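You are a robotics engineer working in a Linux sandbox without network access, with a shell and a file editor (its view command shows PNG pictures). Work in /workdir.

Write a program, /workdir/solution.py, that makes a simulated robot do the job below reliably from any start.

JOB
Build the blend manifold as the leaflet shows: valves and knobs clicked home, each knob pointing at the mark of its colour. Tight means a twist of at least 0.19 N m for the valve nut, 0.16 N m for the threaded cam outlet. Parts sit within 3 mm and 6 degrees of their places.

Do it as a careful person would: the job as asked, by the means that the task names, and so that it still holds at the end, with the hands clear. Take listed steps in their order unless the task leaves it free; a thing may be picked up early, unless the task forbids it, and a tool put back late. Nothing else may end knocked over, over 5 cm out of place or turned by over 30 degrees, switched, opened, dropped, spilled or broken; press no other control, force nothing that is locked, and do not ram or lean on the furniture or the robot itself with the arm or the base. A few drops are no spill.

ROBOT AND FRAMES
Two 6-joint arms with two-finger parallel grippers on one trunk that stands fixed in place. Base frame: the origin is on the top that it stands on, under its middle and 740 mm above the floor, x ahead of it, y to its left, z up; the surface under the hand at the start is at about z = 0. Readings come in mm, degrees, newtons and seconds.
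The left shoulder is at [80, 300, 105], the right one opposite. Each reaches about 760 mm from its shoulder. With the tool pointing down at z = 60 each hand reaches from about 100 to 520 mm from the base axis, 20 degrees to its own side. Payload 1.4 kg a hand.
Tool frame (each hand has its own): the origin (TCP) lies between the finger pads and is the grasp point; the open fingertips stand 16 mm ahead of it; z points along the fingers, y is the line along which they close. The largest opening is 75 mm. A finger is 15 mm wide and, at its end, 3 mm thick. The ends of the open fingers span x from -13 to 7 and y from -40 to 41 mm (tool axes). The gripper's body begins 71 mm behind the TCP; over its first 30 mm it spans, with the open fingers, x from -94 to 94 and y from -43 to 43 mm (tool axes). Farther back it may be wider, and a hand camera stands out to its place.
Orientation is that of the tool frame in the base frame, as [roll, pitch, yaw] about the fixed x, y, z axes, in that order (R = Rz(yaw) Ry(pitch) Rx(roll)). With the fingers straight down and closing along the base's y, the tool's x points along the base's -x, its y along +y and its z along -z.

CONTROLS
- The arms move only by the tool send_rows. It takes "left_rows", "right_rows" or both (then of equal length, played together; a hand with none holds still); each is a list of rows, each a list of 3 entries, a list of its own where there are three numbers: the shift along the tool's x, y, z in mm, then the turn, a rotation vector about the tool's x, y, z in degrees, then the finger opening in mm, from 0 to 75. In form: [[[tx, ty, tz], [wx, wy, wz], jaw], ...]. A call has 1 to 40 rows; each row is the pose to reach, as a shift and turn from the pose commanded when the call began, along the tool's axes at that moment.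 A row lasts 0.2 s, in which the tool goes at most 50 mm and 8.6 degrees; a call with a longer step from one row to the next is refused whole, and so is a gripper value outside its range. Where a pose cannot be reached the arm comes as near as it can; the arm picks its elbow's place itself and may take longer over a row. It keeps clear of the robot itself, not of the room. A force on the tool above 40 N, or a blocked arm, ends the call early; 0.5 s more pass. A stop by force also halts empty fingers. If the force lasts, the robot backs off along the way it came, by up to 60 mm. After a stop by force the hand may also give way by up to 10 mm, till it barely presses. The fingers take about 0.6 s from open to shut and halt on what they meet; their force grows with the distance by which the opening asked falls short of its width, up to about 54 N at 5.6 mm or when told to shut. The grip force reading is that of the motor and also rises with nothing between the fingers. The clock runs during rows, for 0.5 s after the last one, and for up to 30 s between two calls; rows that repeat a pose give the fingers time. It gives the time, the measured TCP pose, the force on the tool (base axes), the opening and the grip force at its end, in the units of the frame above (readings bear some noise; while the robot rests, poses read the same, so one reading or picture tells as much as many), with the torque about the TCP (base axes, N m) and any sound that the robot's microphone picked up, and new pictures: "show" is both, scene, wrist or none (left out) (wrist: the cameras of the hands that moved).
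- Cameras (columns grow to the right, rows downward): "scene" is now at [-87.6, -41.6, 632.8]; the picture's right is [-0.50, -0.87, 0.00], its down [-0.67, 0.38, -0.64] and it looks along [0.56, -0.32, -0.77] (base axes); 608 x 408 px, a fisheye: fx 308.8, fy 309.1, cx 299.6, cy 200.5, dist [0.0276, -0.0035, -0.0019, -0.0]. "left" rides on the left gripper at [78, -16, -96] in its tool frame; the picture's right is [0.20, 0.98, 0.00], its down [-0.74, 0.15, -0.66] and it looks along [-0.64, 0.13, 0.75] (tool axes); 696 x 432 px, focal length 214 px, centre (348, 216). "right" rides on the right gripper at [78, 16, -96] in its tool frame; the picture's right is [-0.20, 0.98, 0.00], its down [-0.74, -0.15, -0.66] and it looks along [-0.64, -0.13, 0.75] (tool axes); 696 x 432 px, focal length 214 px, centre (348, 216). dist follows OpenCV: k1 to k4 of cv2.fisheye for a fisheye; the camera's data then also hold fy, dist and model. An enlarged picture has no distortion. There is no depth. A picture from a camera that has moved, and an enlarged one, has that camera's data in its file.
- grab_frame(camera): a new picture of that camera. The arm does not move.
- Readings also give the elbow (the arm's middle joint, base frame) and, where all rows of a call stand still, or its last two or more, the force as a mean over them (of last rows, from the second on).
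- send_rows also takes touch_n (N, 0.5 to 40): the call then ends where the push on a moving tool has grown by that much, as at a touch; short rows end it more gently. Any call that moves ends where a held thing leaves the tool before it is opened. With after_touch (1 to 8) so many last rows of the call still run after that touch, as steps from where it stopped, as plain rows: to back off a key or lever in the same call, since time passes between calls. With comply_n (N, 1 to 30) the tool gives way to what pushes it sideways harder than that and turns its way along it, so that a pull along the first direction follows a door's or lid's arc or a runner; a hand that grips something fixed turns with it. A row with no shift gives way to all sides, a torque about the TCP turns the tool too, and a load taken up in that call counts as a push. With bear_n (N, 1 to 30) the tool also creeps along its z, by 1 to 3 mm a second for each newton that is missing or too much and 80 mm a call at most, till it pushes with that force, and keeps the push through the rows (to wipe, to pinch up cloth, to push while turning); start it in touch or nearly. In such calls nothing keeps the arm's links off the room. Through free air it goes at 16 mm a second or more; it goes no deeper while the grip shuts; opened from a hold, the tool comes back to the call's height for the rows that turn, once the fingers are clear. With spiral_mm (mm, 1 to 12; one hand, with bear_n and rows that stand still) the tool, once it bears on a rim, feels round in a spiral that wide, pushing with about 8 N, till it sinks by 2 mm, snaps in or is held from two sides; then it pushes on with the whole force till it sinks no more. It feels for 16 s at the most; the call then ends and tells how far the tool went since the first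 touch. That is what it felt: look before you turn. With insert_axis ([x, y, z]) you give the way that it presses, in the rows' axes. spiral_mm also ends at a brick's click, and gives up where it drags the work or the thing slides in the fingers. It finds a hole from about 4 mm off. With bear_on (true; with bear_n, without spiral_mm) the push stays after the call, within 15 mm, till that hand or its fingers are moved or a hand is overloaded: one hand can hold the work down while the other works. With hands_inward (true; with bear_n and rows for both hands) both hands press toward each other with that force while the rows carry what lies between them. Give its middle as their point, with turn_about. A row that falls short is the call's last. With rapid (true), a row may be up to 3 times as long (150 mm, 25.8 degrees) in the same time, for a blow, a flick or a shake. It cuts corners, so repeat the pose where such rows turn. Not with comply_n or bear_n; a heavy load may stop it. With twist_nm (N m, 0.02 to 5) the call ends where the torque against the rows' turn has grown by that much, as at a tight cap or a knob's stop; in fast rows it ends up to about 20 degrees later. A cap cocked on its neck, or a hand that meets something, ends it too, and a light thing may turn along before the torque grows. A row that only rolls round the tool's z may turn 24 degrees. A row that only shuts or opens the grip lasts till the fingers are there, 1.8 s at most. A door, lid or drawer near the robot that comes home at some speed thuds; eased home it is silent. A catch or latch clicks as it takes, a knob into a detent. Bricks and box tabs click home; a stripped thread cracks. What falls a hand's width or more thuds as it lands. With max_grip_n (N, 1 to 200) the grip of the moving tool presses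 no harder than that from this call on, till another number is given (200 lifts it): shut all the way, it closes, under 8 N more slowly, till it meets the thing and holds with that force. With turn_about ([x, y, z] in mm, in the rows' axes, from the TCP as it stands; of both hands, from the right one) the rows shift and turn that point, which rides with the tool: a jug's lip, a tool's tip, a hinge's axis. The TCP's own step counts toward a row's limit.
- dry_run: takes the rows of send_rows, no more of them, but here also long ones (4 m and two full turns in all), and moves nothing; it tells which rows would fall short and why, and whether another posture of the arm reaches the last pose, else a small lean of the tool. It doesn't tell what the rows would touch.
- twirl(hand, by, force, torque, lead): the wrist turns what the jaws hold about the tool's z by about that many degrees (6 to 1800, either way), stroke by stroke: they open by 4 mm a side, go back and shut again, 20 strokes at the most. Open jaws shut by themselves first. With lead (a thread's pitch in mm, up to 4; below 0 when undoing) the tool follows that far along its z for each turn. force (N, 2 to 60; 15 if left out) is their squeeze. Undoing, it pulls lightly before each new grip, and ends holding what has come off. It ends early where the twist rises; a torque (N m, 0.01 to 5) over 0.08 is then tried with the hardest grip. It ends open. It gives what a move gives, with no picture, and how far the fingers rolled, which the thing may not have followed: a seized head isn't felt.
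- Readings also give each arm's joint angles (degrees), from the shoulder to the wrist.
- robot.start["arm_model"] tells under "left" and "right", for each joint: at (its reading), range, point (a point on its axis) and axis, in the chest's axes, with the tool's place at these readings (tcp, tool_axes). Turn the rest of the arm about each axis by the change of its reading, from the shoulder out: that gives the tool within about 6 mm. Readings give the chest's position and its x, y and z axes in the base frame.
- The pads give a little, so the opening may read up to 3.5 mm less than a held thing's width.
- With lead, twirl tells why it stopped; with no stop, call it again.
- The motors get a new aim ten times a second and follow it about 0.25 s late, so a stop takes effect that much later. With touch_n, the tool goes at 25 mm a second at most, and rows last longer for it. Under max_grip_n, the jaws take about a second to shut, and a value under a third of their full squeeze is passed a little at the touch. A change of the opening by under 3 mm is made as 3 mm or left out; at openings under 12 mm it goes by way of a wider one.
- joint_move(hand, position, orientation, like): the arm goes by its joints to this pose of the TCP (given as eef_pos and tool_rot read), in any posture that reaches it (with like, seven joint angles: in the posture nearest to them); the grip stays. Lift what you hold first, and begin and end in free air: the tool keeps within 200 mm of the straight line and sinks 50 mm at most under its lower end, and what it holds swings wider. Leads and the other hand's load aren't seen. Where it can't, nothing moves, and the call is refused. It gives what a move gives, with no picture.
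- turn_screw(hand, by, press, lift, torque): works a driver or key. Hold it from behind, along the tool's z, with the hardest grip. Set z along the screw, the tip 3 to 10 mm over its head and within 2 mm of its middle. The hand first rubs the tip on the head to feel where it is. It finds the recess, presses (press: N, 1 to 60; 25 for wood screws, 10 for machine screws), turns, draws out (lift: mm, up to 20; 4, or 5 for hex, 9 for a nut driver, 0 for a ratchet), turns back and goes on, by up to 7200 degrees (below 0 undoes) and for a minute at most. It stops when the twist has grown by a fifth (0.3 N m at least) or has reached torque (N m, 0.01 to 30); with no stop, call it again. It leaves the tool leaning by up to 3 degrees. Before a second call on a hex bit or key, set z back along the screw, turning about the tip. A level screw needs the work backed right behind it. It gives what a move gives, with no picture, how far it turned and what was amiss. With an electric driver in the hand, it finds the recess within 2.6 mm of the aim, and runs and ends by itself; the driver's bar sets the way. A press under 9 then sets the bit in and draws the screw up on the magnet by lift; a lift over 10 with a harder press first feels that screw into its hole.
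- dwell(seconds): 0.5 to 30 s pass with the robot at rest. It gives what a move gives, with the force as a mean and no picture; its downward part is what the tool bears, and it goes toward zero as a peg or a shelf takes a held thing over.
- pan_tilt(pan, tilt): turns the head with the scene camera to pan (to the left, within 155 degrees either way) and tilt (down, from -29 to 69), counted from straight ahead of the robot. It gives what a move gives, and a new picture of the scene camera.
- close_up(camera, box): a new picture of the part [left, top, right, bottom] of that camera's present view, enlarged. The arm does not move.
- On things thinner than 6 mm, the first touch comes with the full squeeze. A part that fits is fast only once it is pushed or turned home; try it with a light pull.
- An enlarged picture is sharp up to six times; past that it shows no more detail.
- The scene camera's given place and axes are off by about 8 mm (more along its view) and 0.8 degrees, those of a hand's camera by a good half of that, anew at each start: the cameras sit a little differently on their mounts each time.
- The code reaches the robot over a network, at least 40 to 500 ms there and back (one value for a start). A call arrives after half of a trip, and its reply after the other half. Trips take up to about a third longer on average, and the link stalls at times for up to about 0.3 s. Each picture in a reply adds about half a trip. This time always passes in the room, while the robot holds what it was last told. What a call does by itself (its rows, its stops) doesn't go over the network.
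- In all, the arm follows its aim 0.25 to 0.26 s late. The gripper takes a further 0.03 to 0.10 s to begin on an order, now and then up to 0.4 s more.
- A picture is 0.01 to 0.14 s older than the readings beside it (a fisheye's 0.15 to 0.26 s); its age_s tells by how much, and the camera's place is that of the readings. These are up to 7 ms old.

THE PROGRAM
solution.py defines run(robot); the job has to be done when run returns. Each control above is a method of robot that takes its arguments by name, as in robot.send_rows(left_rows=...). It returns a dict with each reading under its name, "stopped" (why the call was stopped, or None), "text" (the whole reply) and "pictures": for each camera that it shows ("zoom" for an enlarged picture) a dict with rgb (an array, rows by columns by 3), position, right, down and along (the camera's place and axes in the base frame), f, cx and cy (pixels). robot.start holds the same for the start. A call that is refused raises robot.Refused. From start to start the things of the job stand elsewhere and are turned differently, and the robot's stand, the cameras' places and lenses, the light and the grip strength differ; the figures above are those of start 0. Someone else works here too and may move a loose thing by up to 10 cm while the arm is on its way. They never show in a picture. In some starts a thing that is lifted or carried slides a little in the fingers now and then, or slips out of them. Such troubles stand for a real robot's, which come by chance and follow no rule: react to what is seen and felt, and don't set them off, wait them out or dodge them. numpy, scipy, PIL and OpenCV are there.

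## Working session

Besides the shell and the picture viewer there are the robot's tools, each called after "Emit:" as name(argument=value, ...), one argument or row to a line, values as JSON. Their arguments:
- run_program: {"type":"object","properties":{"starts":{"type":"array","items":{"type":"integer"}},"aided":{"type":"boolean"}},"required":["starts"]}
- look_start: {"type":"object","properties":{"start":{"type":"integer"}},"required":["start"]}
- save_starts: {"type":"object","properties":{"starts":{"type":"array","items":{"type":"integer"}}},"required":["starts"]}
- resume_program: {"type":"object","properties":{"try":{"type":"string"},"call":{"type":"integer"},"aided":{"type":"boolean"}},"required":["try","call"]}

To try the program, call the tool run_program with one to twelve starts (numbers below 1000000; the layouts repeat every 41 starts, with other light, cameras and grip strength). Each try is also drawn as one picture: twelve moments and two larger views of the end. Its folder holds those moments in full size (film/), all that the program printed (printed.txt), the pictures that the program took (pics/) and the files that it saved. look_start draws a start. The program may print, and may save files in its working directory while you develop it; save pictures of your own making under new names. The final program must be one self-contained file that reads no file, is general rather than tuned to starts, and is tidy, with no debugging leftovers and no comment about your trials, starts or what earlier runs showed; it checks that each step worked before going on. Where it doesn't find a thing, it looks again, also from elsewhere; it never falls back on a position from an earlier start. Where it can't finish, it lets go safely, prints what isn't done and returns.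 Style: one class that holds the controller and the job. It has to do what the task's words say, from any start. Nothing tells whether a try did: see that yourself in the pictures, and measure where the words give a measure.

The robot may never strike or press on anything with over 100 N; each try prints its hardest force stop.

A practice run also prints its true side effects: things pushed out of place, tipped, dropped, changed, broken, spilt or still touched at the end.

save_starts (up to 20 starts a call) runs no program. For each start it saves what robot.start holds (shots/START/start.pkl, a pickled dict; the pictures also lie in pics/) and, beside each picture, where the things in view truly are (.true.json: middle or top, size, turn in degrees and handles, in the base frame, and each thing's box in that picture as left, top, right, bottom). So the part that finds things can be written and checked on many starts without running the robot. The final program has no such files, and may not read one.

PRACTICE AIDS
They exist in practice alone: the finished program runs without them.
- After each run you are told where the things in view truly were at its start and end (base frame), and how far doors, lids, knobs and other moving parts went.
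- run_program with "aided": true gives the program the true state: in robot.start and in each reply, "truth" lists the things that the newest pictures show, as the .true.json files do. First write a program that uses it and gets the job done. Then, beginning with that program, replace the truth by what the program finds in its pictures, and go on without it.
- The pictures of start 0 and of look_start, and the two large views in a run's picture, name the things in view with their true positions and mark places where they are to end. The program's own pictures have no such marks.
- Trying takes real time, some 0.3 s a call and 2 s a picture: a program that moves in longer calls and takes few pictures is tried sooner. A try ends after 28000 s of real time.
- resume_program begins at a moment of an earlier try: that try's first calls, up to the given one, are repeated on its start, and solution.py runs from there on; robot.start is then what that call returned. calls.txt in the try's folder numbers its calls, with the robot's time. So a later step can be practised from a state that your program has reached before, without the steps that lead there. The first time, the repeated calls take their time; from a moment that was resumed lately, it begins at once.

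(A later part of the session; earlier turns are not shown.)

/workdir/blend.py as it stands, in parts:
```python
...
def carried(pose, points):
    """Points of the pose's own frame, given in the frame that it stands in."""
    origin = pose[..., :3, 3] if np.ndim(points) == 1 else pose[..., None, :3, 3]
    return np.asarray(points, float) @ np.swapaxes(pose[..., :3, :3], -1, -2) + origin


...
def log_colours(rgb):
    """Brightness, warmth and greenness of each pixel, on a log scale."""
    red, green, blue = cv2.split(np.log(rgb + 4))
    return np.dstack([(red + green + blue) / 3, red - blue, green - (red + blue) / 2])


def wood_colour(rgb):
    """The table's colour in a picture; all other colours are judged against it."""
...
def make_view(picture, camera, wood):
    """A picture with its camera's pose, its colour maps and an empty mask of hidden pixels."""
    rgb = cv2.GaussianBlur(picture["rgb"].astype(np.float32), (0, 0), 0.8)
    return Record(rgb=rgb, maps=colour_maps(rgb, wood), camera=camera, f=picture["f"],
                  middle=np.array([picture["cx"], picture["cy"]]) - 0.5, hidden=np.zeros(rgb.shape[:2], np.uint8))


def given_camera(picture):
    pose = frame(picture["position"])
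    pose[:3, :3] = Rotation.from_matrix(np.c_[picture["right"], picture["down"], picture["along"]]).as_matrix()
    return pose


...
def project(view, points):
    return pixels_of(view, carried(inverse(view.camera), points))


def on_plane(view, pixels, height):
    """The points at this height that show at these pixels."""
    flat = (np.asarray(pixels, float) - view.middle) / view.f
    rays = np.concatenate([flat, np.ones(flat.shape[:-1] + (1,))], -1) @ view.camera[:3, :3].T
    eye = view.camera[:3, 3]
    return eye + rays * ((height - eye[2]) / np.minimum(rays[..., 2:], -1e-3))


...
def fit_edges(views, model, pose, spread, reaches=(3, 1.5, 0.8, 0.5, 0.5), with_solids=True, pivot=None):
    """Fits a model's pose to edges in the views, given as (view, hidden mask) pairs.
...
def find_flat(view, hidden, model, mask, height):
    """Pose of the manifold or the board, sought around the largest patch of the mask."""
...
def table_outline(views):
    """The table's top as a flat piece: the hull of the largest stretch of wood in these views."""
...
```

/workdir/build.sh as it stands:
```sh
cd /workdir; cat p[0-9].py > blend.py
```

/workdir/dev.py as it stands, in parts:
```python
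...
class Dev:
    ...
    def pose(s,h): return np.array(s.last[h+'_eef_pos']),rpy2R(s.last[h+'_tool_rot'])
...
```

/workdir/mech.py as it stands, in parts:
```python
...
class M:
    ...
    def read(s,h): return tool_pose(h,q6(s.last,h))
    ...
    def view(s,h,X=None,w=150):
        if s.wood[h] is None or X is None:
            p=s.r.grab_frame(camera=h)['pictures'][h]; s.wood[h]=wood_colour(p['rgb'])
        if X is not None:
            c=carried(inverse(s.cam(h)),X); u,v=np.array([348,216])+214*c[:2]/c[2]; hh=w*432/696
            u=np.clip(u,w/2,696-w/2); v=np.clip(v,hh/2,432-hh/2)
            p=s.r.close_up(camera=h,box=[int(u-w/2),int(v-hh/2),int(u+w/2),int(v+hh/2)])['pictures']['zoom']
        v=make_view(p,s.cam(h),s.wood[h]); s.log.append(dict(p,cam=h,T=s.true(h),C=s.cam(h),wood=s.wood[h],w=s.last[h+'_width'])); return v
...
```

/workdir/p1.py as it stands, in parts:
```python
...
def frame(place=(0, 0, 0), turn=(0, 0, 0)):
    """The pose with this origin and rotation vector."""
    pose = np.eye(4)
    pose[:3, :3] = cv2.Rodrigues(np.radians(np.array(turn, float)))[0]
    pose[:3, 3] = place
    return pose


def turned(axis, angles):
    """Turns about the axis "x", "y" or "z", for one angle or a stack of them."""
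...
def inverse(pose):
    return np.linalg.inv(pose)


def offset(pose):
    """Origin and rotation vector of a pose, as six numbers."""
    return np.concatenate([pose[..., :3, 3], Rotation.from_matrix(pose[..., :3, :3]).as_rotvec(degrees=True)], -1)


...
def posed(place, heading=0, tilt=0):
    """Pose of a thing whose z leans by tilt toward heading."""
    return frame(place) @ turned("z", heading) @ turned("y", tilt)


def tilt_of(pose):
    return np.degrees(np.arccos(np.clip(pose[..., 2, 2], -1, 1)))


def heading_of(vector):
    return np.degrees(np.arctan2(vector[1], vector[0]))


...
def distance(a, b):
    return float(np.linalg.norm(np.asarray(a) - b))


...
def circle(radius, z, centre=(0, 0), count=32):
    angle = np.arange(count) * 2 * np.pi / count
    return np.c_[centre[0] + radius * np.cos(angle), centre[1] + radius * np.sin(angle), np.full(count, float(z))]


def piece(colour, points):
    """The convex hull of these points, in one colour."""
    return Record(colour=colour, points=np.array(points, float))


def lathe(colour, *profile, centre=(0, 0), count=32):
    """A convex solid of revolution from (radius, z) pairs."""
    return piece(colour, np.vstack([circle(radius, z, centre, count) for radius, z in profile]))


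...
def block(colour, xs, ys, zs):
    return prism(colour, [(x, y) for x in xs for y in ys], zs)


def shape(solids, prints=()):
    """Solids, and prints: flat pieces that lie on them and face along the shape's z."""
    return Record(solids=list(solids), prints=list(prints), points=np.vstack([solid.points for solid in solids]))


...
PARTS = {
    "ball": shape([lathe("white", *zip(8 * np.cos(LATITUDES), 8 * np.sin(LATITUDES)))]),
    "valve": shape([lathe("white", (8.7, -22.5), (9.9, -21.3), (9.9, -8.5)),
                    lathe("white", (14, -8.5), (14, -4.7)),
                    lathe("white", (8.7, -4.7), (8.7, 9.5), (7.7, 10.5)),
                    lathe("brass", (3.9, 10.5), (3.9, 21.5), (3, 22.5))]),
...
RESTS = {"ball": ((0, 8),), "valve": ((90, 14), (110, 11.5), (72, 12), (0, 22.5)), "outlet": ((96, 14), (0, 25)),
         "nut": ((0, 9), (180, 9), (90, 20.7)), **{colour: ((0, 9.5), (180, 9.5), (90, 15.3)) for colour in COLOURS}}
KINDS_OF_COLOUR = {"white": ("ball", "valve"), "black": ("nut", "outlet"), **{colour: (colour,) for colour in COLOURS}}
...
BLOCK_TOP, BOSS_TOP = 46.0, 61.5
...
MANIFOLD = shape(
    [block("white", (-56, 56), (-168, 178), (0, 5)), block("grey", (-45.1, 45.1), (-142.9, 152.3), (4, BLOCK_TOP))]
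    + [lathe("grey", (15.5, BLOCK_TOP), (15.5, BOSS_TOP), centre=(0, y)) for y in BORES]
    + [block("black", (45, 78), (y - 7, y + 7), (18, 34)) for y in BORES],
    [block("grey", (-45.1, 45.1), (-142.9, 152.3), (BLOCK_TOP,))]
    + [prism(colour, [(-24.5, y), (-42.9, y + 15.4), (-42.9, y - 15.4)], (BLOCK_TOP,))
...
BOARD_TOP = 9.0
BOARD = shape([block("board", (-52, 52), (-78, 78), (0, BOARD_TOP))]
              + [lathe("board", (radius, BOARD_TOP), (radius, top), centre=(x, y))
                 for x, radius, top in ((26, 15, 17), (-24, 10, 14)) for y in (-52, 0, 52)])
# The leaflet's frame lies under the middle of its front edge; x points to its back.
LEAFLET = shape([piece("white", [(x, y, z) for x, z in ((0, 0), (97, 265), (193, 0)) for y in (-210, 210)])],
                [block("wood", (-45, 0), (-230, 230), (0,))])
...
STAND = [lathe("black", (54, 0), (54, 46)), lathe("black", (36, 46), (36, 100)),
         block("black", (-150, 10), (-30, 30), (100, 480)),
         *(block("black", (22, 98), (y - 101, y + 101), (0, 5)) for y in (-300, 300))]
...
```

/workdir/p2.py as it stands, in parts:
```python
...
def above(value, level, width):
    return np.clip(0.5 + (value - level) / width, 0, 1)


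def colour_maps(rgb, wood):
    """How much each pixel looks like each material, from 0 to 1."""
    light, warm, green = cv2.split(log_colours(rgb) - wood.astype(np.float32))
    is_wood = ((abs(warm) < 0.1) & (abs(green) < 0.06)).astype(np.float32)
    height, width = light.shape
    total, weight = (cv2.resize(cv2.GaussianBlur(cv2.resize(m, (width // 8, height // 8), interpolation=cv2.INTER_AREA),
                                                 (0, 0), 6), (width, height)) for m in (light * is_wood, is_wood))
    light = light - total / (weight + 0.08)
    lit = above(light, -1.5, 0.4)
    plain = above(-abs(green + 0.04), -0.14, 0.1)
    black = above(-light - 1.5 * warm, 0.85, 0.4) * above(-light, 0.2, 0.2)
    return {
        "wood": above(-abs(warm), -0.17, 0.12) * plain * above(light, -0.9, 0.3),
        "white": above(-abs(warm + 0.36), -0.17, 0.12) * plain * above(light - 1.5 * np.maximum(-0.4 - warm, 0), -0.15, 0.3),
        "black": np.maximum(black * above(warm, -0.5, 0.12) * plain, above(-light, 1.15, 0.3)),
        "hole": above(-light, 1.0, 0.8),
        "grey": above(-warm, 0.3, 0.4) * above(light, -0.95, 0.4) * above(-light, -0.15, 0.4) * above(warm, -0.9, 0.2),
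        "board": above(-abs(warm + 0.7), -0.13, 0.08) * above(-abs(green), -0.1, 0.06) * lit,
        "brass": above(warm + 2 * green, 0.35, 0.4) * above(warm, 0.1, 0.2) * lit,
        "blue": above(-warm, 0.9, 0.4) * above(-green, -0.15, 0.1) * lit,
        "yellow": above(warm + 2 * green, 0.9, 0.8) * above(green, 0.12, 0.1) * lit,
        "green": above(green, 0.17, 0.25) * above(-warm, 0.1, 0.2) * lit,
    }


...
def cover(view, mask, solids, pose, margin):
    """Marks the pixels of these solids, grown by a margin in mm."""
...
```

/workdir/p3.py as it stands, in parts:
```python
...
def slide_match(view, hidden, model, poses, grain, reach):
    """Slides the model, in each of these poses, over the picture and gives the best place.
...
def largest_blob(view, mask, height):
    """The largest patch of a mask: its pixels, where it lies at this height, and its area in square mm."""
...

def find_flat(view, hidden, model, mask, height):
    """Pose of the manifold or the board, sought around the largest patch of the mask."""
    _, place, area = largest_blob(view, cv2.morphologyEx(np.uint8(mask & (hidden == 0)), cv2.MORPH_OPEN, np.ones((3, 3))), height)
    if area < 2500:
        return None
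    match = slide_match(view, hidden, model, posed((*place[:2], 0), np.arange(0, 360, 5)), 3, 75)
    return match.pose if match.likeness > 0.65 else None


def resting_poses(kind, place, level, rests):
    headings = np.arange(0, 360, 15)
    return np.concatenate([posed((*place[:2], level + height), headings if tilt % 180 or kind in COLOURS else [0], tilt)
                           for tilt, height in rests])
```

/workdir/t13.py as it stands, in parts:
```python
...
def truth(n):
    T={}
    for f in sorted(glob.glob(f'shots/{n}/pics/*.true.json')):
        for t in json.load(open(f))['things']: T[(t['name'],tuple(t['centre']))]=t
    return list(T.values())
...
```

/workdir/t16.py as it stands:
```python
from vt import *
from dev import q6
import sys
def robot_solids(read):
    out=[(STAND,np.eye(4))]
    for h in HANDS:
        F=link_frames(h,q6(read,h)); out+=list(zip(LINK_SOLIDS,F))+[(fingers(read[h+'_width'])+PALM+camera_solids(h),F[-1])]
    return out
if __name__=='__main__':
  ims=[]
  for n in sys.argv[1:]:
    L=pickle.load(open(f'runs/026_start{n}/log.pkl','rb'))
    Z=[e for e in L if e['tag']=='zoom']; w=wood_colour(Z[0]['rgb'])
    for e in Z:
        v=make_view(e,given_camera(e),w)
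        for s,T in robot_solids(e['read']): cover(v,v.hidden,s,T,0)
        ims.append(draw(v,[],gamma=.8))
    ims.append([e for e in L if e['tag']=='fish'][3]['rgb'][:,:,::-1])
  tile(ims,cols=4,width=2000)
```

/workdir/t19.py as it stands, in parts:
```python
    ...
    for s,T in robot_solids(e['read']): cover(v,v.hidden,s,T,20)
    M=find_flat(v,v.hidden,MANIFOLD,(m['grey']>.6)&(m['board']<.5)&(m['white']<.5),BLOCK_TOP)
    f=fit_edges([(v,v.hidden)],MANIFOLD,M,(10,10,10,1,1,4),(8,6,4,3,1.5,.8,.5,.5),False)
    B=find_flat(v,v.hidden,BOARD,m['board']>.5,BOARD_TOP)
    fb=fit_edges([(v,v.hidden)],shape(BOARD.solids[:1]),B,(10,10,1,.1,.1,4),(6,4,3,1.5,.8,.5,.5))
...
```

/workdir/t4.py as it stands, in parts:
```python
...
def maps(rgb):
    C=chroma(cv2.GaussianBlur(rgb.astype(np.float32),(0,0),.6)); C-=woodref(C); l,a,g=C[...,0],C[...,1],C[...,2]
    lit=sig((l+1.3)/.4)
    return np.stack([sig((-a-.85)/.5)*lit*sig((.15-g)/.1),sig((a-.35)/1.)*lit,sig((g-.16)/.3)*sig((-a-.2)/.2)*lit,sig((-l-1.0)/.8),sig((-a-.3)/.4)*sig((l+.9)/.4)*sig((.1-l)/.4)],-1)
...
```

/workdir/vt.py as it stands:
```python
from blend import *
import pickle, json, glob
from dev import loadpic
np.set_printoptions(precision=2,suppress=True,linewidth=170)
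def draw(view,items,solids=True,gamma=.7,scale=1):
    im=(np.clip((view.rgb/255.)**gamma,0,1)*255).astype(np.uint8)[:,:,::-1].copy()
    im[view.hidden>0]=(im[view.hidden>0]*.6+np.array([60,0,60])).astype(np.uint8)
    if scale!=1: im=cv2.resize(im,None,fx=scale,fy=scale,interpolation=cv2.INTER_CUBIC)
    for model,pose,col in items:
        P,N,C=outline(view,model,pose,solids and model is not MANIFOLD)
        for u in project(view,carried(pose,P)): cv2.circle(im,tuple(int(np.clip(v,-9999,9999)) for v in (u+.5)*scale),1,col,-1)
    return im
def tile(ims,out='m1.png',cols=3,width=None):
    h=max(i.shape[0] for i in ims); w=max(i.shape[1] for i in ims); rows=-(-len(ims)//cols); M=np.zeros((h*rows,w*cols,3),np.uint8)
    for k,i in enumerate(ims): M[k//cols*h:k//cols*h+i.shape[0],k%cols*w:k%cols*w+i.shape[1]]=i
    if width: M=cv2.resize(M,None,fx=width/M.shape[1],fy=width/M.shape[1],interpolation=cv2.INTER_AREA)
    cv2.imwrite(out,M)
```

```bash
cd /workdir && cat > t20.py <<'E'
from t16 import *
import json
from t13 import truth
for n in (0,2,4,15,16,22,24,25):
    L=pickle.load(open(f'runs/026_start{n}/log.pkl','rb'))
    Z=[e for e in L if e['tag']=='zoom']; w=wood_colour(Z[0]['rgb']); e=Z[0]
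    v=make_view(e,given_camera(e),w)
    b=[t for t in truth(n) if 'board' in t['name']][0]
    u=project(v,np.array(b['centre'])).astype(int); c=(log_colours(v.rgb)-w)[u[1]-12:u[1]+12,u[0]-12:u[0]+12].reshape(-1,3)
    print(n,w,np.percentile(c,[10,50,90],axis=0).T.round(2).tolist(), v.maps['board'][u[1]-12:u[1]+12,u[0]-12:u[0]+12].mean())
    M=find_flat(v,v.hidden,MANIFOLD,(v.maps['grey']>.6)&(v.maps['board']<.5)&(v.maps['white']<.5)&(np.linalg.norm(on_plane(v,np.dstack(np.meshgrid(np.arange(608),np.arange(608))),46)-(350,-200,0),axis=2)<280),BLOCK_TOP)
    u=project(v,carried(M,(10,75,46))).astype(int);  c=(log_colours(v.rgb)-w)[u[1]-3:u[1]+3,u[0]-3:u[0]+3].reshape(-1,3); print('   man',np.median(c,0))
E
python t20.py
```

```text
0 [4.67 0.45 0.07] [[-0.56, -0.2, -0.15], [-0.63, -0.62, -0.6], [-0.03, -0.02, -0.01]] 0.9828875
   man [-0.24 -0.51 -0.05]
2 [4.73 0.62 0.08] [[-0.57, -0.31, 0.37], [-0.61, -0.55, -0.32], [-0.05, -0.03, -0.01]] 0.43213826
   man [-0.23 -0.5  -0.05]
4 [4.72 0.57 0.08] [[-0.39, -0.24, -0.19], [-0.63, -0.61, -0.6], [-0.04, -0.03, -0.02]] 0.97048527
   man [-0.23 -0.51 -0.05]
15 [4.83 0.5  0.09] [[-0.33, -0.16, -0.12], [-0.61, -0.6, -0.59], [-0.04, -0.03, -0.02]] 0.84648865
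   man [-0.23 -0.5  -0.05]
16 [4.58 0.46 0.04] [[-0.62, -0.22, 0.1], [-0.62, -0.61, -0.42], [-0.03, -0.02, -0.02]] 0.82221717
   man [-0.24 -0.51 -0.05]
22 [4.71 0.68 0.07] [[-0.28, -0.12, -0.08], [-0.62, -0.61, -0.59], [-0.04, -0.03, -0.02]] 0.9060084
   man [-0.25 -0.49 -0.04]
24 [4.88 0.51 0.08] [[-0.36, -0.17, -0.14], [-0.6, -0.59, -0.59], [-0.04, -0.03, -0.03]] 0.79366976
   man [-0.21 -0.48 -0.06]
25 [4.7  0.53 0.08] [[-0.7, -0.28, -0.15], [-0.63, -0.61, -0.42], [-0.04, -0.03, -0.01]] 0.734434
   man [-0.23 -0.5  -0.05]
```

```bash
cd /workdir && python - <<'E'
s=open('p2.py').read()
s=s.replace('''        "board": above(-abs(warm + 0.7), -0.13, 0.08) * above(-abs(green), -0.1, 0.06) * lit,\n''','')
open('p2.py','w').write(s)
s=open('p1.py').read()
a=s.index('BOARD = shape'); b=s.index("# The leaflet's frame")
s=s[:a]+'''SOCKETS = [((x, y), outer, inner) for x, outer, inner in ((26, 16, 11), (-24, 10, 5.5)) for y in (-52, 0, 52)]
BOARD = shape([block("grey", (-52, 52), (-78, 78), (0, BOARD_TOP))]
              + [lathe("grey", (outer, BOARD_TOP), (outer, 17), centre=centre) for centre, outer, _ in SOCKETS],
              [lathe("any", (radius, 17), centre=centre) for centre, *radii in SOCKETS for radius in radii])
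'''+s[b:]
open('p1.py','w').write(s)
s=open('p3.py').read()
a=s.index('def find_flat'); b=s.index("def resting_poses")
s=s[:a]+'''def find_grey(view, hidden, model, height):
    """Pose of the manifold or the board: the best match around the large grey patches."""
    grey = (view.maps["grey"] > 0.6) & (view.maps["white"] < 0.5) & (hidden == 0)
    grey = cv2.morphologyEx(np.uint8(grey), cv2.MORPH_OPEN, np.ones((3, 3))) > 0
    best = Record(gain=0, pose=None)
    for _ in range(3):
        blob, place, area = largest_blob(view, grey, height)
        if area < 2500:
            break
        grey &= ~blob
        match = slide_match(view, hidden, model, posed((*place[:2], 0), np.arange(0, 360, 5)), 3, 75)
        if match.likeness > 0.65 and match.gain > best.gain:
            best = match
    return best.pose


'''+s[b:]
open('p3.py','w').write(s)
s=open('t19.py').read()
s=s.replace("find_flat(v,v.hidden,MANIFOLD,(m['grey']>.6)&(m['board']<.5)&(m['white']<.5),BLOCK_TOP)","find_grey(v,v.hidden,MANIFOLD,BLOCK_TOP)")
s=s.replace("    B=find_flat(v,v.hidden,BOARD,m['board']>.5,BOARD_TOP)","    h=v.hidden.copy(); cover(v,h,MANIFOLD.solids,f.pose,5); B=find_grey(v,h,BOARD,BOARD_TOP)\n    if B is None: print('no board'); B=np.eye(4)")
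open('t19.py','w').write(s)
E
sh build.sh && python t19.py
```

```text
no board
0 [ 298. -203.    0.    0.    0.    0.] 0.82 [ 297.3 -207.8   -3.3   -0.1    0.5    0.5] B 0.0 [0. 0. 0. 0. 0. 0.] L 0.9 [ 574. -204.   -6.   -0.    0.    2.] 1.1
no board
2 [ 357. -146.    0.    0.    0.    0.] 0.86 [ 345.5 -144.2   14.7    0.1    0.2    0.4] B 0.0 [0. 0. 0. 0. 0. 0.] L 0.91 [ 628. -120.   14.    0.    0.    3.] 1.1
4 [ 305. -166.    0.    0.    0.    0.] 0.81 [ 297.  -162.4   14.1   -0.4   -0.1   -2.1] B 0.75 [407. 156.   0.  -0.  -0. 174.] L 0.92 [ 590. -108.   15.   -0.   -0.   -6.] 1.8
no board
15 [ 429. -134.    0.    0.    0.   45.] 0.78 [ 426.8 -137.1    3.6   -0.2   -0.5   45.3] B 0.0 [0. 0. 0. 0. 0. 0.] L 0.9 [645.  16.   5.  -0.  -0.  52.] 1.0
no board
16 [ 339. -138.    0.    0.    0.    0.] 0.83 [ 339.3 -140.3   -0.8   -0.3    0.6    0.7] B 0.0 [0. 0. 0. 0. 0. 0.] L 0.9 [ 592. -219.   -4.   -0.    1.    4.] 1.1
no board
22 [ 320. -284.    0.    0.    0.    0.] 0.78 [ 314.9 -283.8    6.1    1.    -0.6    0.3] B 0.0 [0. 0. 0. 0. 0. 0.] L 0.91 [ 613. -287.    9.    1.   -1.   -1.] 1.0
no board
24 [ 428. -134.    0.    0.    0.   45.] 0.8 [ 430.2 -137.9   -0.3    0.1   -0.3   45.3] B 0.0 [0. 0. 0. 0. 0. 0.] L 0.9 [667.   3.   1.   0.  -0.  48.] 1.0
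no board
25 [ 294. -202.    0.    0.    0.    0.] 0.81 [ 296.3 -206.7   -9.2   -0.     0.1    0. ] B 0.0 [0. 0. 0. 0. 0. 0.] L 0.9 [ 605. -172.  -10.   -0.    0.    2.] 1.0
```

```bash
cd /workdir && python - <<'E'
s=open('t19.py').read()
s=s.replace("print('no board'); B=np.eye(4)","B=np.eye(4)")
open('t19.py','w').write(s)
E
python t19.py >/dev/null; python -c "
import cv2; cv2.imwrite('m1.png',cv2.imread('m1.png')[:500])"
```

```text
(no output)
```

View /workdir/m1.png

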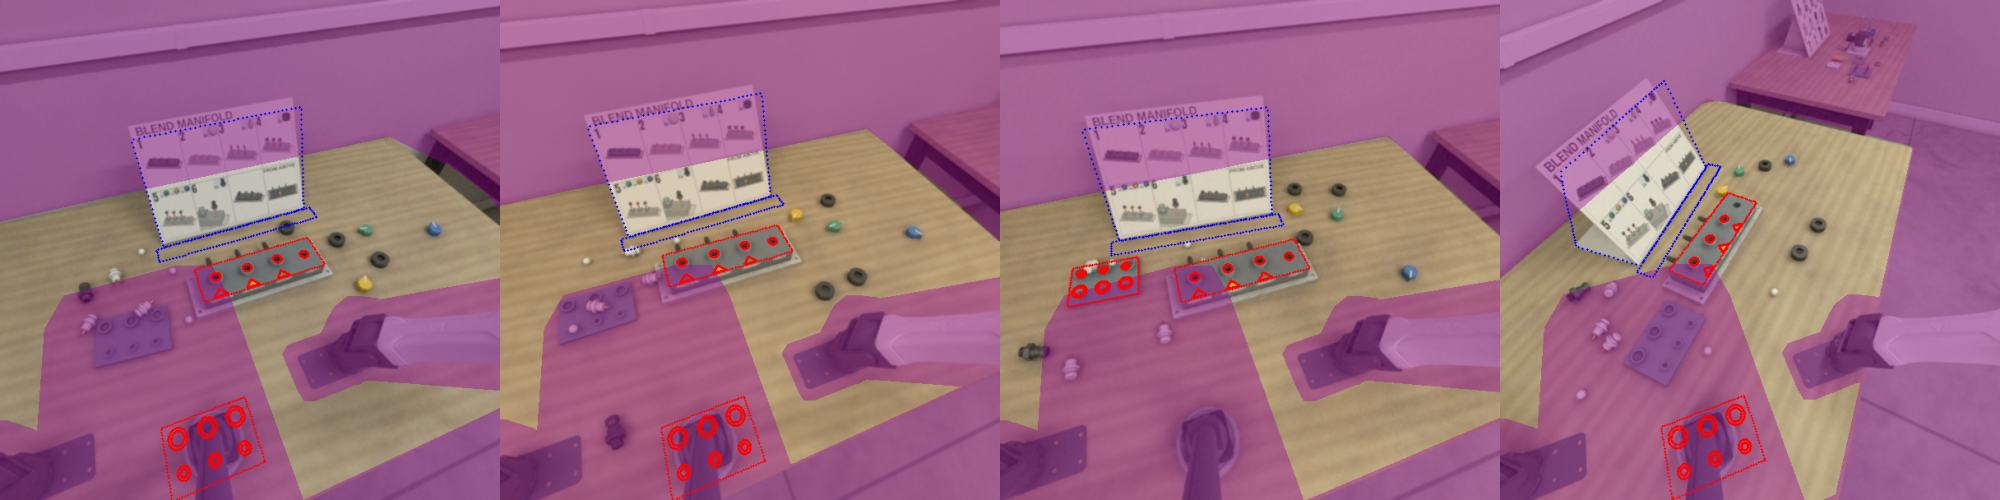

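```bash
cd /workdir && python - <<'E'
s=open('p1.py').read()
s=s.replace('''block("black", (-150, 10), (-30, 30), (100, 480)),''','''piece("black", np.vstack([circle(25, 100, (-15, 0)), circle(25, 480, (-135, 0))])),''')
s=s.replace("(97, 265)","(132, 265)")
open('p1.py','w').write(s)
s=open('p3.py').read()
s+='''

def match_part(view, hidden, kind, place, level, rests):
    """The best resting pose of this kind of part near a place, refined on the picture's edges."""
    matches = [slide_match(view, hidden, PARTS[kind], resting_poses(kind, place, level, [rest]), 1.25, 24)
               for rest in rests]
    return max(matches, key=lambda match: match.gain)


def find_parts(view, hidden, level_at):
    """The loose parts in a picture. Each patch of a part's colour is explained by the shapes that fit it best."""
    parts, hidden = [], hidden.copy()
    for colour, kinds in KINDS_OF_COLOUR.items():
        mask = view.maps[colour] > 0.55
        for _ in range(10):
            mask = cv2.morphologyEx(np.uint8(mask & (hidden == 0)), cv2.MORPH_OPEN, np.ones((3, 3))) > 0
            blob, place, area = largest_blob(view, mask, 12)
            if area < (70 if colour == "white" else 200):
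                break
            level = level_at(place)
            place = on_plane(view, project(view, place), level + 12)
            match, kind = max(((match_part(view, hidden, kind, place, level, RESTS[kind]), kind) for kind in kinds),
                              key=lambda entry: entry[0].gain)
            fit = fit_edges([(view, hidden)], PARTS[kind], match.pose, (4, 4, 1, 4, 4, 10))
            if match.likeness > 0.62 and match.gain > 25:
                parts.append(Record(kind=kind, pose=fit.pose, support=fit.support, likeness=match.likeness, seen=match.seen,gain=match.gain))
                cover(view, hidden, PARTS[kind].solids, fit.pose, 1.5)
            else:
                mask &= ~blob
    return parts
'''
s=s.replace("def resting_poses(kind, place, level, rests):\n    headings = np.arange(0, 360, 15)","def resting_poses(kind, place, level, rests):\n    headings = np.arange(0, 360, 15)")
open('p3.py','w').write(s)
E
sh build.sh; cat > t21.py <<'E'
from t16 import *
import time
from t13 import truth
NAME={'check ball':'ball','metering valve':'valve','valve nut':'nut','blue knob':'blue','yellow knob':'yellow','green knob':'green','threaded cam outlet':'outlet'}
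ims=[]
for n in map(int,sys.argv[1:]):
    L=pickle.load(open(f'runs/026_start{n}/log.pkl','rb'))
    Z=[e for e in L if e['tag']=='zoom']; w=wood_colour(Z[0]['rgb']); e=Z[0]
    v=make_view(e,given_camera(e),w)
    def base(v,e,tab):
        cover(v,v.hidden,[tab],np.eye(4),0); v.hidden=1-v.hidden
        for s,T in robot_solids(e['read']): cover(v,v.hidden,s,T,14)
    base(v,e,table_outline([make_view(e,given_camera(e),w) for e in Z]))
    M=find_grey(v,v.hidden,MANIFOLD,BLOCK_TOP)
    f=fit_edges([(v,v.hidden)],MANIFOLD,M,(10,10,10,1,1,4),(8,6,4,3,1.5,.8,.5,.5),False)
    M=posed((*f.pose[:2,3],0),heading_of(f.pose[:3,0])); corr=inverse(v.camera)@M@inverse(f.pose)@v.camera
    V=[make_view(e,given_camera(e)@corr,w) for e in Z]; tab=table_outline(V)
    for v,e in zip(V,Z): base(v,e,tab); cover(v,v.hidden,MANIFOLD.solids,M,4)
    v=V[0]; B=find_grey(v,v.hidden,BOARD,BOARD_TOP)
    fb=max([fit_edges([(v,v.hidden)],BOARD,B@turned('z',a),(5,5,1,.1,.1,4),(4,3,1.5,.8,.5,.5)) for a in (0,180)],key=lambda f:f.support); B=fb.pose
    lf=M@frame((195,0,0))
    for reach,yaws in((150,np.arange(-24,25,4)),(30,np.arange(-4,5,1))): lf=slide_match(v,v.hidden,LEAFLET,lf@turned('z',yaws),5,reach).pose
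    lev=lambda p: 9. if (abs(carried(inverse(B),p)[:2])<(56,82)).all() else 0.
    T=truth(n); print('start',n,'board',round(fb.support,2),offset(B).round(0))
    for i,v in enumerate(V[1:]):
        t=time.time(); cover(v,v.hidden,LEAFLET.solids,lf,14); P=find_parts(v,v.hidden,lev); out=[]
        for p in P:
            c=min([t for t in T if t['name'] in NAME],key=lambda t:distance(t['centre'],p.pose[:3,3])); d=distance(c['centre'],p.pose[:3,3])
            ok=NAME[c['name']]==p.kind and d<22 and abs(tilt_of(p.pose)-c['tilt'])<30
            if not ok or p.support<.5: out.append(f"{'' if ok else 'X '}{p.kind}{p.pose[:3,3].round().astype(int)} t{tilt_of(p.pose):.0f}/{c['tilt']} s{p.support:.2f} l{p.likeness:.2f} v{p.seen:.2f} g{p.gain:.0f}")
        print('  ',i,len(P),round(time.time()-t,1),out)
        ims.append(draw(v,[(PARTS[p.kind],p.pose,(0,0,255)) for p in P]+[(BOARD,B,(0,255,0)),(LEAFLET,lf,(255,0,0))]))
tile(ims[:6],cols=3,width=1824)
E
python t21.py 22 0 2 4 15 16 24 25
```

```text
start 22 board 0.35 [181. -13.   0.  -0.   0.  34.]
   0 3 0.3 ['X valve[93 31 11] t111/111 s0.85 l0.86 v1.00 g355', 'X valve[387  54  14] t90/90 s0.83 l0.82 v1.00 g326', 'X valve[-14  63  12] t110/111 s0.32 l0.70 v0.31 g67']
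   1 11 0.9 ['X valve[736 143  12] t72/96 s0.27 l0.80 v0.28 g89', 'X valve[732 258  14] t91/96 s0.36 l0.82 v0.22 g72', 'X valve[737  60  12] t72/96 s0.00 l0.81 v0.30 g94', 'X valve[734 344  12] t72/96 s0.60 l0.75 v0.21 g55', 'X valve[397  55  14] t90/90 s0.87 l0.84 v1.00 g339', 'X valve[731 177  14] t91/96 s0.37 l0.83 v0.26 g85', 'X valve[739  26  11] t110/96 s0.49 l0.74 v0.25 g63', 'X valve[ 252 -126   14] t90/110 s0.18 l0.83 v0.24 g79', 'X valve[736 -44  11] t111/96 s0.27 l0.66 v0.27 g48', 'X valve[737  96  12] t110/96 s0.29 l0.82 v0.26 g86', 'X outlet[554 -10  14] t95/96 s0.77 l0.82 v1.00 g496']
   2 9 0.8 ['X valve[-109 -221   12] t110/0 s0.30 l0.75 v0.32 g78', 'X valve[115  24  20] t112/111 s0.84 l0.86 v1.00 g360', 'X valve[219 -81  20] t110/110 s0.86 l0.84 v1.00 g343', 'X valve[-108 -274   12] t72/0 s0.28 l0.71 v0.26 g55', 'X ball[ 179 -290    8] t0/110 s0.61 l0.86 v1.00 g92', 'X ball[ 401 -127    8] t0/0 s0.55 l0.81 v1.00 g81', 'X valve[50 27 11] t110/111 s1.00 l0.94 v0.09 g36', 'X nut[ 251 -630    9] t178/0 s0.71 l0.94 v0.83 g613', 'X yellow[ 286 -500   10] t178/0 s0.78 l0.88 v1.00 g480']
   3 8 0.6 ['X valve[215 -79  20] t110/110 s0.89 l0.84 v0.95 g326', 'X ball[377 -10   8] t0/0 s0.74 l0.86 v1.00 g93', 'X ball[ 176 -287    8] t0/110 s0.67 l0.86 v1.00 g91', 'X ball[ 397 -125    8] t0/0 s0.62 l0.84 v1.00 g88', 'X nut[ 425 -451    9] t178/0 s0.77 l0.91 v1.00 g705', 'X nut[ 503 -600    9] t178/0 s0.83 l0.91 v1.00 g672', 'X outlet[569 -15  14] t95/96 s0.78 l0.82 v0.83 g413', 'X yellow[ 283 -496    9] t177/0 s0.60 l0.93 v0.52 g282']
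   4 18 1.2 ['X valve[-103 -421   12] t72/0 s0.32 l0.81 v0.27 g85', 'X valve[-110 -498   14] t90/0 s0.41 l0.75 v0.13 g34', 'X valve[ 270 -447   14] t90/0 s0.34 l0.86 v0.39 g137', 'X valve[ 664 -999   12] t70/0 s0.33 l0.84 v0.30 g103', 'X valve[ 103 -666   14] t91/0 s0.44 l0.89 v0.19 g76', 'X ball[ 184 -303    8] t0/110 s0.68 l0.85 v1.00 g91', 'X valve[-103 -536   12] t72/0 s0.34 l0.67 v0.18 g34', 'X valve[-120 -386   14] t90/0 s0.00 l0.91 v0.10 g37', 'X outlet[  534 -1007    14] t96/0 s0.41 l0.97 v0.90 g639', 'X outlet[ 112 -719   14] t96/0 s0.39 l0.94 v0.82 g538', 'X nut[ 258 -647    9] t177/0 s0.76 l0.93 v1.00 g731', 'X outlet[  269 -1006    14] t97/0 s0.34 l0.93 v0.74 g484', 'X outlet[  327 -1007    14] t96/0 s0.21 l0.69 v0.96 g317', 'X outlet[  586 -1006    14] t97/0 s0.52 l0.92 v0.47 g291', 'X nut[ 120 -770   21] t91/0 s0.62 l0.98 v0.53 g288', 'X outlet[  235 -1006    14] t95/0 s0.40 l0.91 v0.21 g133', 'X blue[ 154 -658   10] t177/0 s0.61 l0.82 v1.00 g369', 'X yellow[ 292 -515   10] t178/0 s0.70 l0.88 v1.00 g490']
   5 13 0.7 ['X valve[ 663 -987   14] t91/0 s0.31 l0.85 v0.50 g173', 'X valve[ 284 -441   11] t110/0 s0.50 l0.86 v0.21 g78', 'X outlet[ 287 -997   14] t95/0 s0.24 l0.97 v0.98 g692', 'X outlet[ 537 -998   14] t98/0 s0.30 l0.99 v0.97 g707', 'X nut[  354 -1001    20] t90/0 s0.15 l0.84 v0.92 g577', 'X nut[ 255 -639    9] t177/0 s0.78 l0.93 v1.00 g735', 'X nut[ 432 -459    9] t177/0 s0.76 l0.91 v1.00 g710', 'X nut[ 511 -609    9] t177/0 s0.80 l0.91 v1.00 g684', 'X outlet[ 590 -997   14] t97/0 s0.50 l0.90 v0.62 g374', 'X nut[  249 -1011     9] t179/0 s0.76 l0.94 v0.29 g203', 'X nut[  318 -1001    20] t90/0 s0.55 l0.64 v0.39 g116', 'X blue[ 149 -645   15] t93/0 s0.40 l0.86 v1.00 g377', 'X yellow[ 290 -507   10] t180/0 s0.69 l0.88 v1.00 g486']
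start 0 board 0.39 [247. 107.   0.  -0.  -0.  -4.]
   0 6 0.5 ['X ball[249 -13   8] t0/90 s0.67 l0.89 v1.00 g100']
   1 7 0.6 ['X ball[247 -14   8] t0/90 s0.70 l0.88 v1.00 g97', 'X ball[391  -6   8] t0/0 s0.56 l0.87 v1.00 g96']
   2 5 0.3 ['X nut[ 336 -438    9] t177/0 s0.79 l0.94 v1.00 g753', 'X nut[ 241 -507    9] t177/0 s0.72 l0.94 v1.00 g753', 'X nut[ 421 -329    9] t177/0 s0.78 l0.92 v1.00 g728', 'X yellow[ 188 -425   10] t180/0 s0.67 l0.90 v1.00 g460']
   3 6 0.4 ['X ball[384  -5   8] t0/0 s0.63 l0.87 v1.00 g96', 'X ball[240 -14   8] t0/90 s0.93 l0.92 v0.94 g98', 'X nut[ 337 -441    9] t177/0 s0.77 l0.94 v1.00 g754', 'X nut[ 422 -332    9] t178/0 s0.83 l0.91 v1.00 g720']
   4 13 0.8 ['X valve[ 626 -895   14] t88/0 s0.20 l0.96 v0.81 g366', 'X valve[ 617 -920   12] t72/0 s0.00 l0.70 v0.39 g83', 'X nut[ 484 -910   20] t90/0 s0.45 l1.00 v1.00 g881', 'X outlet[ 260 -907   14] t98/0 s0.23 l0.95 v1.00 g680', 'X nut[ 307 -910   20] t90/0 s0.13 l0.80 v0.96 g538', 'X nut[ 536 -907   21] t90/0 s0.25 l0.96 v0.86 g714', 'X nut[ 236 -503    9] t177/0 s0.79 l0.93 v1.00 g751', 'X outlet[ 460 -908   25] t1/0 s0.13 l0.66 v0.51 g142', 'X outlet[ 246 -917   14] t96/0 s0.26 l0.98 v0.21 g150', 'X outlet[ 309 -952   14] t96/0 s0.00 l0.69 v0.23 g76', 'X blue[ 270 -702   15] t91/0 s0.51 l0.84 v1.00 g358', 'X yellow[ 184 -423   10] t179/0 s0.67 l0.89 v1.00 g457']
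   5 14 0.9 ['X valve[ 638 -907   12] t73/0 s0.11 l0.92 v0.68 g274', 'X valve[ 684 -903   12] t72/0 s0.37 l0.84 v0.28 g94', 'X valve[ 621 -913   14] t89/0 s0.00 l0.64 v0.25 g36', 'X outlet[ 265 -913   14] t96/0 s0.20 l1.00 v1.00 g734', 'X nut[ 496 -915   21] t90/0 s0.49 l0.99 v0.95 g822', 'X nut[ 314 -915   20] t90/0 s0.16 l0.75 v0.99 g469', 'X outlet[ 550 -911   14] t98/0 s0.23 l0.95 v0.94 g630', 'X nut[ 333 -439    9] t177/0 s0.80 l0.93 v1.00 g755', 'X nut[ 238 -508    9] t177/0 s0.81 l0.94 v1.00 g760', 'X nut[ 417 -330    9] t178/0 s0.84 l0.92 v1.00 g725', 'X outlet[ 224 -913   14] t94/0 s0.37 l0.95 v0.60 g410', 'X blue[ 275 -711    9] t179/0 s0.61 l0.82 v1.00 g369', 'X yellow[ 185 -427   10] t178/0 s0.65 l0.90 v1.00 g454']
start 2 board 0.42 [317. 171.   0.   0.  -0.   2.]
   0 6 0.5 []
   1 6 0.5 []
   2 4 0.2 ['X nut[ 201 -322    9] t177/0 s0.70 l0.93 v1.00 g773', 'X nut[ 209 -414    9] t177/0 s0.74 l0.94 v1.00 g759', 'X yellow[ 443 -367   10] t180/0 s0.85 l0.86 v0.61 g250']
   3 6 0.3 ['X nut[ 197 -323   10] t177/0 s0.69 l0.93 v1.00 g762', 'X nut[ 207 -414    9] t178/0 s0.87 l0.92 v0.97 g720', 'X nut[ 465 -481    9] t179/0 s0.81 l0.90 v1.00 g677', 'X yellow[ 439 -368   10] t179/0 s0.77 l0.89 v1.00 g449']
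   4 3 0.2 ['X nut[ 212 -413    9] t177/0 s0.74 l0.93 v1.00 g755', 'X nut[ 202 -322    9] t176/0 s0.93 l0.93 v0.85 g661', 'X blue[ 286 -632   10] t177/0 s0.79 l0.82 v1.00 g397']
   5 6 0.3 ['X nut[ 209 -413    9] t177/0 s0.73 l0.93 v1.00 g757', 'X nut[ 467 -480    9] t179/0 s0.81 l0.90 v1.00 g675', 'X nut[ 199 -323    9] t178/0 s0.80 l0.95 v0.61 g487', 'X blue[ 282 -632   10] t177/0 s0.82 l0.80 v1.00 g392', 'X yellow[ 441 -366   10] t179/0 s0.83 l0.89 v1.00 g450']
start 4 board 0.34 [393. 149.   0.   0.  -0.  -8.]
   0 5 0.4 ['X ball[431 123  17] t0/149 s0.76 l0.87 v1.00 g96']
   1 6 0.5 ['X ball[431 129  17] t0/149 s0.74 l0.89 v1.00 g101']
   2 2 0.1 ['X nut[ 358 -356    9] t178/0 s0.72 l0.93 v0.99 g750', 'X blue[ 176 -540   15] t92/0 s0.47 l0.87 v1.00 g367']
   3 6 0.4 ['X nut[ 359 -351    9] t177/0 s0.78 l0.94 v0.94 g717', 'X nut[ 544 -407    9] t178/0 s0.81 l0.91 v1.00 g684', 'X nut[ 497 -531    9] t178/0 s0.92 l0.90 v1.00 g674', 'X yellow[ 464 -370    9] t178/0 s0.82 l0.89 v1.00 g500']
   4 1 0.1 ['X blue[ 183 -538   15] t92/0 s0.38 l0.85 v1.00 g358']
   5 8 0.4 ['X nut[ 365 -351    9] t177/0 s0.71 l0.94 v0.99 g756', 'X nut[ 551 -408    9] t178/0 s0.80 l0.91 v1.00 g692', 'X nut[ 504 -532    9] t178/0 s0.86 l0.91 v1.00 g686', 'X outlet[ 457 -865   14] t97/0 s0.49 l0.86 v0.15 g81', 'X outlet[ 247 -857   14] t98/0 s0.44 l0.82 v0.14 g70', 'X blue[ 183 -533   15] t92/0 s0.40 l0.86 v1.00 g355']
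start 15 board 0.34 [208.  41.   0.  -0.  -0.  46.]
   0 6 0.5 ['X ball[154 -38   8] t0/110 s0.75 l0.87 v1.00 g97']
   1 5 0.4 []
   2 4 0.2 ['X ball[159 -33   8] t0/110 s0.68 l0.91 v1.00 g100', 'X ball[ 241 -217    8] t0/0 s0.63 l0.81 v1.00 g83', 'X nut[ 324 -320    9] t177/0 s0.72 l0.94 v1.00 g768', 'X nut[ 394 -412    9] t178/0 s0.69 l0.94 v0.98 g744']
   3 11 0.6 ['X ball[ 239 -217    8] t0/0 s0.60 l0.83 v1.00 g85', 'X outlet[ 938 -599   14] t95/0 s0.34 l0.83 v0.36 g175', 'X nut[ 321 -321    9] t177/0 s0.74 l0.93 v1.00 g757', 'X nut[ 392 -412    9] t178/0 s0.75 l0.93 v1.00 g744', 'X nut[ 687 -372    9] t179/0 s0.86 l0.91 v1.00 g671', 'X outlet[ 895 -643   14] t96/0 s0.32 l0.80 v0.27 g127', 'X outlet[ 979 -558   14] t95/0 s0.35 l0.81 v0.36 g171', 'X outlet[ 856 -682   14] t96/0 s0.33 l0.72 v0.23 g85', 'X blue[ 687 -463   10] t177/0 s0.58 l0.79 v1.00 g334', 'X yellow[ 608 -202   10] t177/0 s0.72 l0.90 v0.87 g407']
   4 0 0.0 []
   5 7 0.3 ['X nut[ 323 -320    9] t177/0 s0.71 l0.93 v1.00 g762', 'X nut[ 393 -412    9] t177/0 s0.74 l0.93 v1.00 g748', 'X outlet[ 921 -618   14] t97/0 s0.33 l0.83 v0.29 g142', 'X outlet[ 881 -660   13] t96/0 s0.36 l0.76 v0.20 g83', 'X outlet[ 852 -698   14] t94/0 s0.38 l0.76 v0.16 g66', 'X outlet[ 965 -584   14] t97/0 s0.47 l0.76 v0.18 g74', 'X blue[ 688 -463   10] t177/0 s0.60 l0.80 v1.00 g343']
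start 16 board 0.41 [329. 141.  -0.   0.   0.  13.]
   0 7 0.5 ['X ball[369  52   8] t0/107 s0.55 l0.81 v1.00 g83']
   1 8 0.6 ['X ball[367  54   8] t0/107 s0.58 l0.83 v1.00 g86', 'X nut[ 224 -117    9] t179/0 s0.70 l0.92 v0.50 g378']
   2 5 0.3 ['X nut[ 231 -106    9] t178/0 s0.52 l0.94 v1.00 g788', 'X nut[ 253 -354   10] t176/0 s0.73 l0.96 v1.00 g805', 'X blue[ 181 -449   10] t179/0 s0.65 l0.84 v1.00 g398', 'X yellow[ 441 -334   10] t178/0 s0.60 l0.92 v1.00 g475']
   3 6 0.4 ['X valve[324  63  12] t110/67 s0.65 l0.94 v0.16 g66', 'X nut[ 248 -357   10] t177/0 s0.77 l0.95 v1.00 g790', 'X nut[ 226 -110   10] t179/0 s0.62 l0.88 v1.00 g698', 'X nut[ 422 -482    9] t178/0 s0.81 l0.92 v1.00 g721', 'X yellow[ 435 -337   10] t178/0 s0.61 l0.91 v1.00 g469']
   4 9 0.5 ['X outlet[ 355 -832   14] t96/0 s0.18 l0.77 v1.00 g440', 'X nut[ 515 -834   21] t90/0 s0.35 l0.99 v1.00 g868', 'X nut[ 264 -836   20] t90/0 s0.42 l0.98 v0.93 g758', 'X outlet[ 466 -831   14] t95/0 s0.17 l0.63 v0.92 g227', 'X nut[ 308 -837   20] t91/0 s0.23 l0.72 v0.88 g385', 'X nut[ 560 -831   21] t92/0 s0.32 l0.89 v0.80 g548', 'X outlet[ 214 -834   14] t96/0 s0.27 l0.96 v0.88 g612', 'X nut[ 256 -352    9] t178/0 s0.78 l0.96 v0.31 g258', 'X blue[ 184 -445   10] t177/0 s0.73 l0.84 v1.00 g395']
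   5 14 0.9 ['X valve[ 669 -833   12] t71/0 s0.22 l0.95 v0.69 g310', 'X valve[ 714 -823   12] t72/0 s0.32 l0.90 v0.45 g171', 'X nut[ 354 -838   20] t90/0 s0.12 l0.76 v1.00 g492', 'X nut[ 520 -835   21] t90/0 s0.33 l0.99 v0.99 g849', 'X nut[ 283 -838   21] t90/0 s0.33 l0.99 v0.91 g781', 'X outlet[ 233 -836   14] t96/0 s0.19 l0.98 v0.93 g657', 'X nut[ 568 -834   21] t90/0 s0.20 l0.91 v0.79 g587', 'X nut[ 251 -353    9] t177/0 s0.74 l0.94 v1.00 g778', 'X nut[ 423 -477    9] t179/0 s0.86 l0.92 v1.00 g722', 'X outlet[ 315 -838   25] t2/0 s0.23 l0.73 v0.75 g276', 'X outlet[ 178 -837   14] t97/0 s0.41 l0.94 v0.49 g326', 'X blue[ 178 -445   15] t92/0 s0.65 l0.85 v1.00 g389', 'X yellow[ 437 -333   10] t178/0 s0.70 l0.90 v1.00 g467']
start 24 board 0.42 [189.  74.   0.  -0.  -0.  44.]
   0 7 0.7 ['X ball[134  31   8] t0/110 s0.83 l0.87 v1.00 g95', 'X ball[246 131   8] t0/90 s0.64 l0.87 v1.00 g94']
   1 7 0.6 ['X ball[248 131   8] t0/90 s0.65 l0.87 v1.00 g95', 'X yellow[ 588 -139    9] t179/0 s0.78 l0.89 v0.92 g448']
   2 3 0.2 ['X ball[139  31   8] t0/110 s1.00 l0.96 v0.63 g73', 'X nut[ 384 -347    9] t178/0 s0.75 l0.93 v1.00 g751', 'X nut[ 441 -303    9] t178/0 s0.77 l0.92 v1.00 g732']
   3 11 0.7 ['X outlet[ 946 -602   14] t96/0 s0.34 l0.87 v0.41 g222', 'X nut[ 383 -348    9] t177/0 s0.78 l0.93 v1.00 g752', 'X nut[ 440 -303    9] t177/0 s0.78 l0.92 v1.00 g744', 'X nut[ 613 -526    9] t178/0 s0.94 l0.93 v1.00 g692', 'X outlet[ 894 -653   14] t96/0 s0.36 l0.80 v0.33 g152', 'X outlet[ 993 -563   14] t97/0 s0.46 l0.90 v0.38 g240', 'X outlet[ 857 -692   14] t96/0 s0.38 l0.75 v0.26 g104', 'X blue[ 722 -329   10] t177/0 s0.87 l0.79 v1.00 g384', 'X yellow[ 591 -141   10] t180/0 s0.84 l0.89 v1.00 g497']
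   4 0 0.0 []
   5 7 0.3 ['X nut[ 384 -349    9] t177/0 s0.77 l0.94 v1.00 g768', 'X nut[ 441 -305    9] t178/0 s0.74 l0.93 v1.00 g747', 'X nut[ 614 -528    9] t178/0 s0.89 l0.93 v1.00 g693', 'X outlet[ 930 -620   14] t97/0 s0.36 l0.84 v0.36 g181', 'X outlet[ 892 -659   14] t96/0 s0.37 l0.75 v0.28 g112', 'X outlet[ 860 -701   14] t94/0 s0.40 l0.78 v0.15 g70', 'X outlet[ 973 -588   14] t96/0 s0.44 l0.71 v0.19 g65']
start 25 board 0.44 [385.  79.  -1.  -0.   0.  10.]
   0 5 0.4 []
   1 6 0.5 ['X ball[218 -74   8] t0/0 s1.00 l0.96 v0.63 g75']
   2 6 0.4 ['X ball[ 213 -301    8] t0/0 s0.67 l0.90 v1.00 g101', 'X ball[217 -72   8] t0/0 s0.72 l0.89 v1.00 g96', 'X nut[ 116 -105   10] t175/0 s0.69 l0.91 v1.00 g737', 'X nut[ 433 -319    9] t177/0 s0.78 l0.92 v1.00 g732']
   3 4 0.3 ['X ball[ 214 -302    8] t0/0 s0.70 l0.89 v1.00 g97', 'X ball[217 -74   8] t0/0 s1.00 l0.92 v0.72 g77', 'X nut[ 434 -320    9] t178/0 s0.77 l0.91 v1.00 g728', 'X yellow[ 424 -438   10] t177/0 s0.75 l0.91 v1.00 g468']
   4 13 1.0 ['X valve[ 625 -912   12] t72/0 s0.20 l0.97 v0.69 g314', 'X valve[ 626 -919   12] t72/0 s0.00 l0.92 v0.15 g61', 'X valve[ 602 -916   14] t90/0 s0.00 l0.67 v0.38 g61', 'X ball[ 212 -300    8] t0/0 s0.95 l0.94 v0.63 g71', 'X outlet[ 363 -909   14] t96/0 s0.16 l0.71 v1.00 g361', 'X nut[ 479 -912   21] t89/0 s0.48 l0.99 v0.98 g850', 'X outlet[ 260 -908   14] t97/0 s0.20 l0.94 v0.99 g661', 'X nut[ 429 -912   20] t90/0 s0.22 l0.65 v0.98 g320', 'X nut[ 314 -911   21] t90/0 s0.28 l0.83 v0.83 g510', 'X nut[ 525 -912   21] t90/0 s0.22 l0.90 v0.76 g555', 'X outlet[ 232 -912   14] t96/0 s0.65 l0.97 v0.20 g138', 'X blue[ 384 -616   10] t177/0 s0.63 l0.84 v1.00 g388']
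   5 15 0.9 ['X valve[ 629 -907   12] t74/0 s0.24 l0.89 v0.67 g255', 'X valve[ 686 -907   12] t72/0 s0.40 l0.83 v0.22 g71', 'X outlet[ 342 -912   14] t97/0 s0.21 l0.82 v1.00 g501', 'X nut[ 483 -915   21] t90/0 s0.20 l0.96 v0.95 g770', 'X nut[ 435 -916   20] t90/0 s0.12 l0.66 v1.00 g332', 'X outlet[ 263 -911   14] t95/0 s0.22 l0.99 v0.96 g702', 'X nut[ 387 -915   20] t90/0 s0.17 l0.66 v0.91 g298', 'X outlet[ 534 -913   14] t97/0 s0.26 l0.92 v0.90 g574', 'X nut[ 432 -320    9] t178/0 s0.77 l0.92 v1.00 g728', 'X outlet[ 218 -910   14] t94/0 s0.44 l0.94 v0.64 g431', 'X nut[ 299 -914   20] t90/0 s0.42 l0.77 v0.48 g245', 'X outlet[ 361 -948   14] t96/0 s0.00 l0.66 v0.29 g83', 'X blue[ 386 -619   10] t177/0 s0.60 l0.85 v1.00 g392', 'X yellow[ 422 -436   10] t178/0 s0.73 l0.90 v1.00 g463']
```

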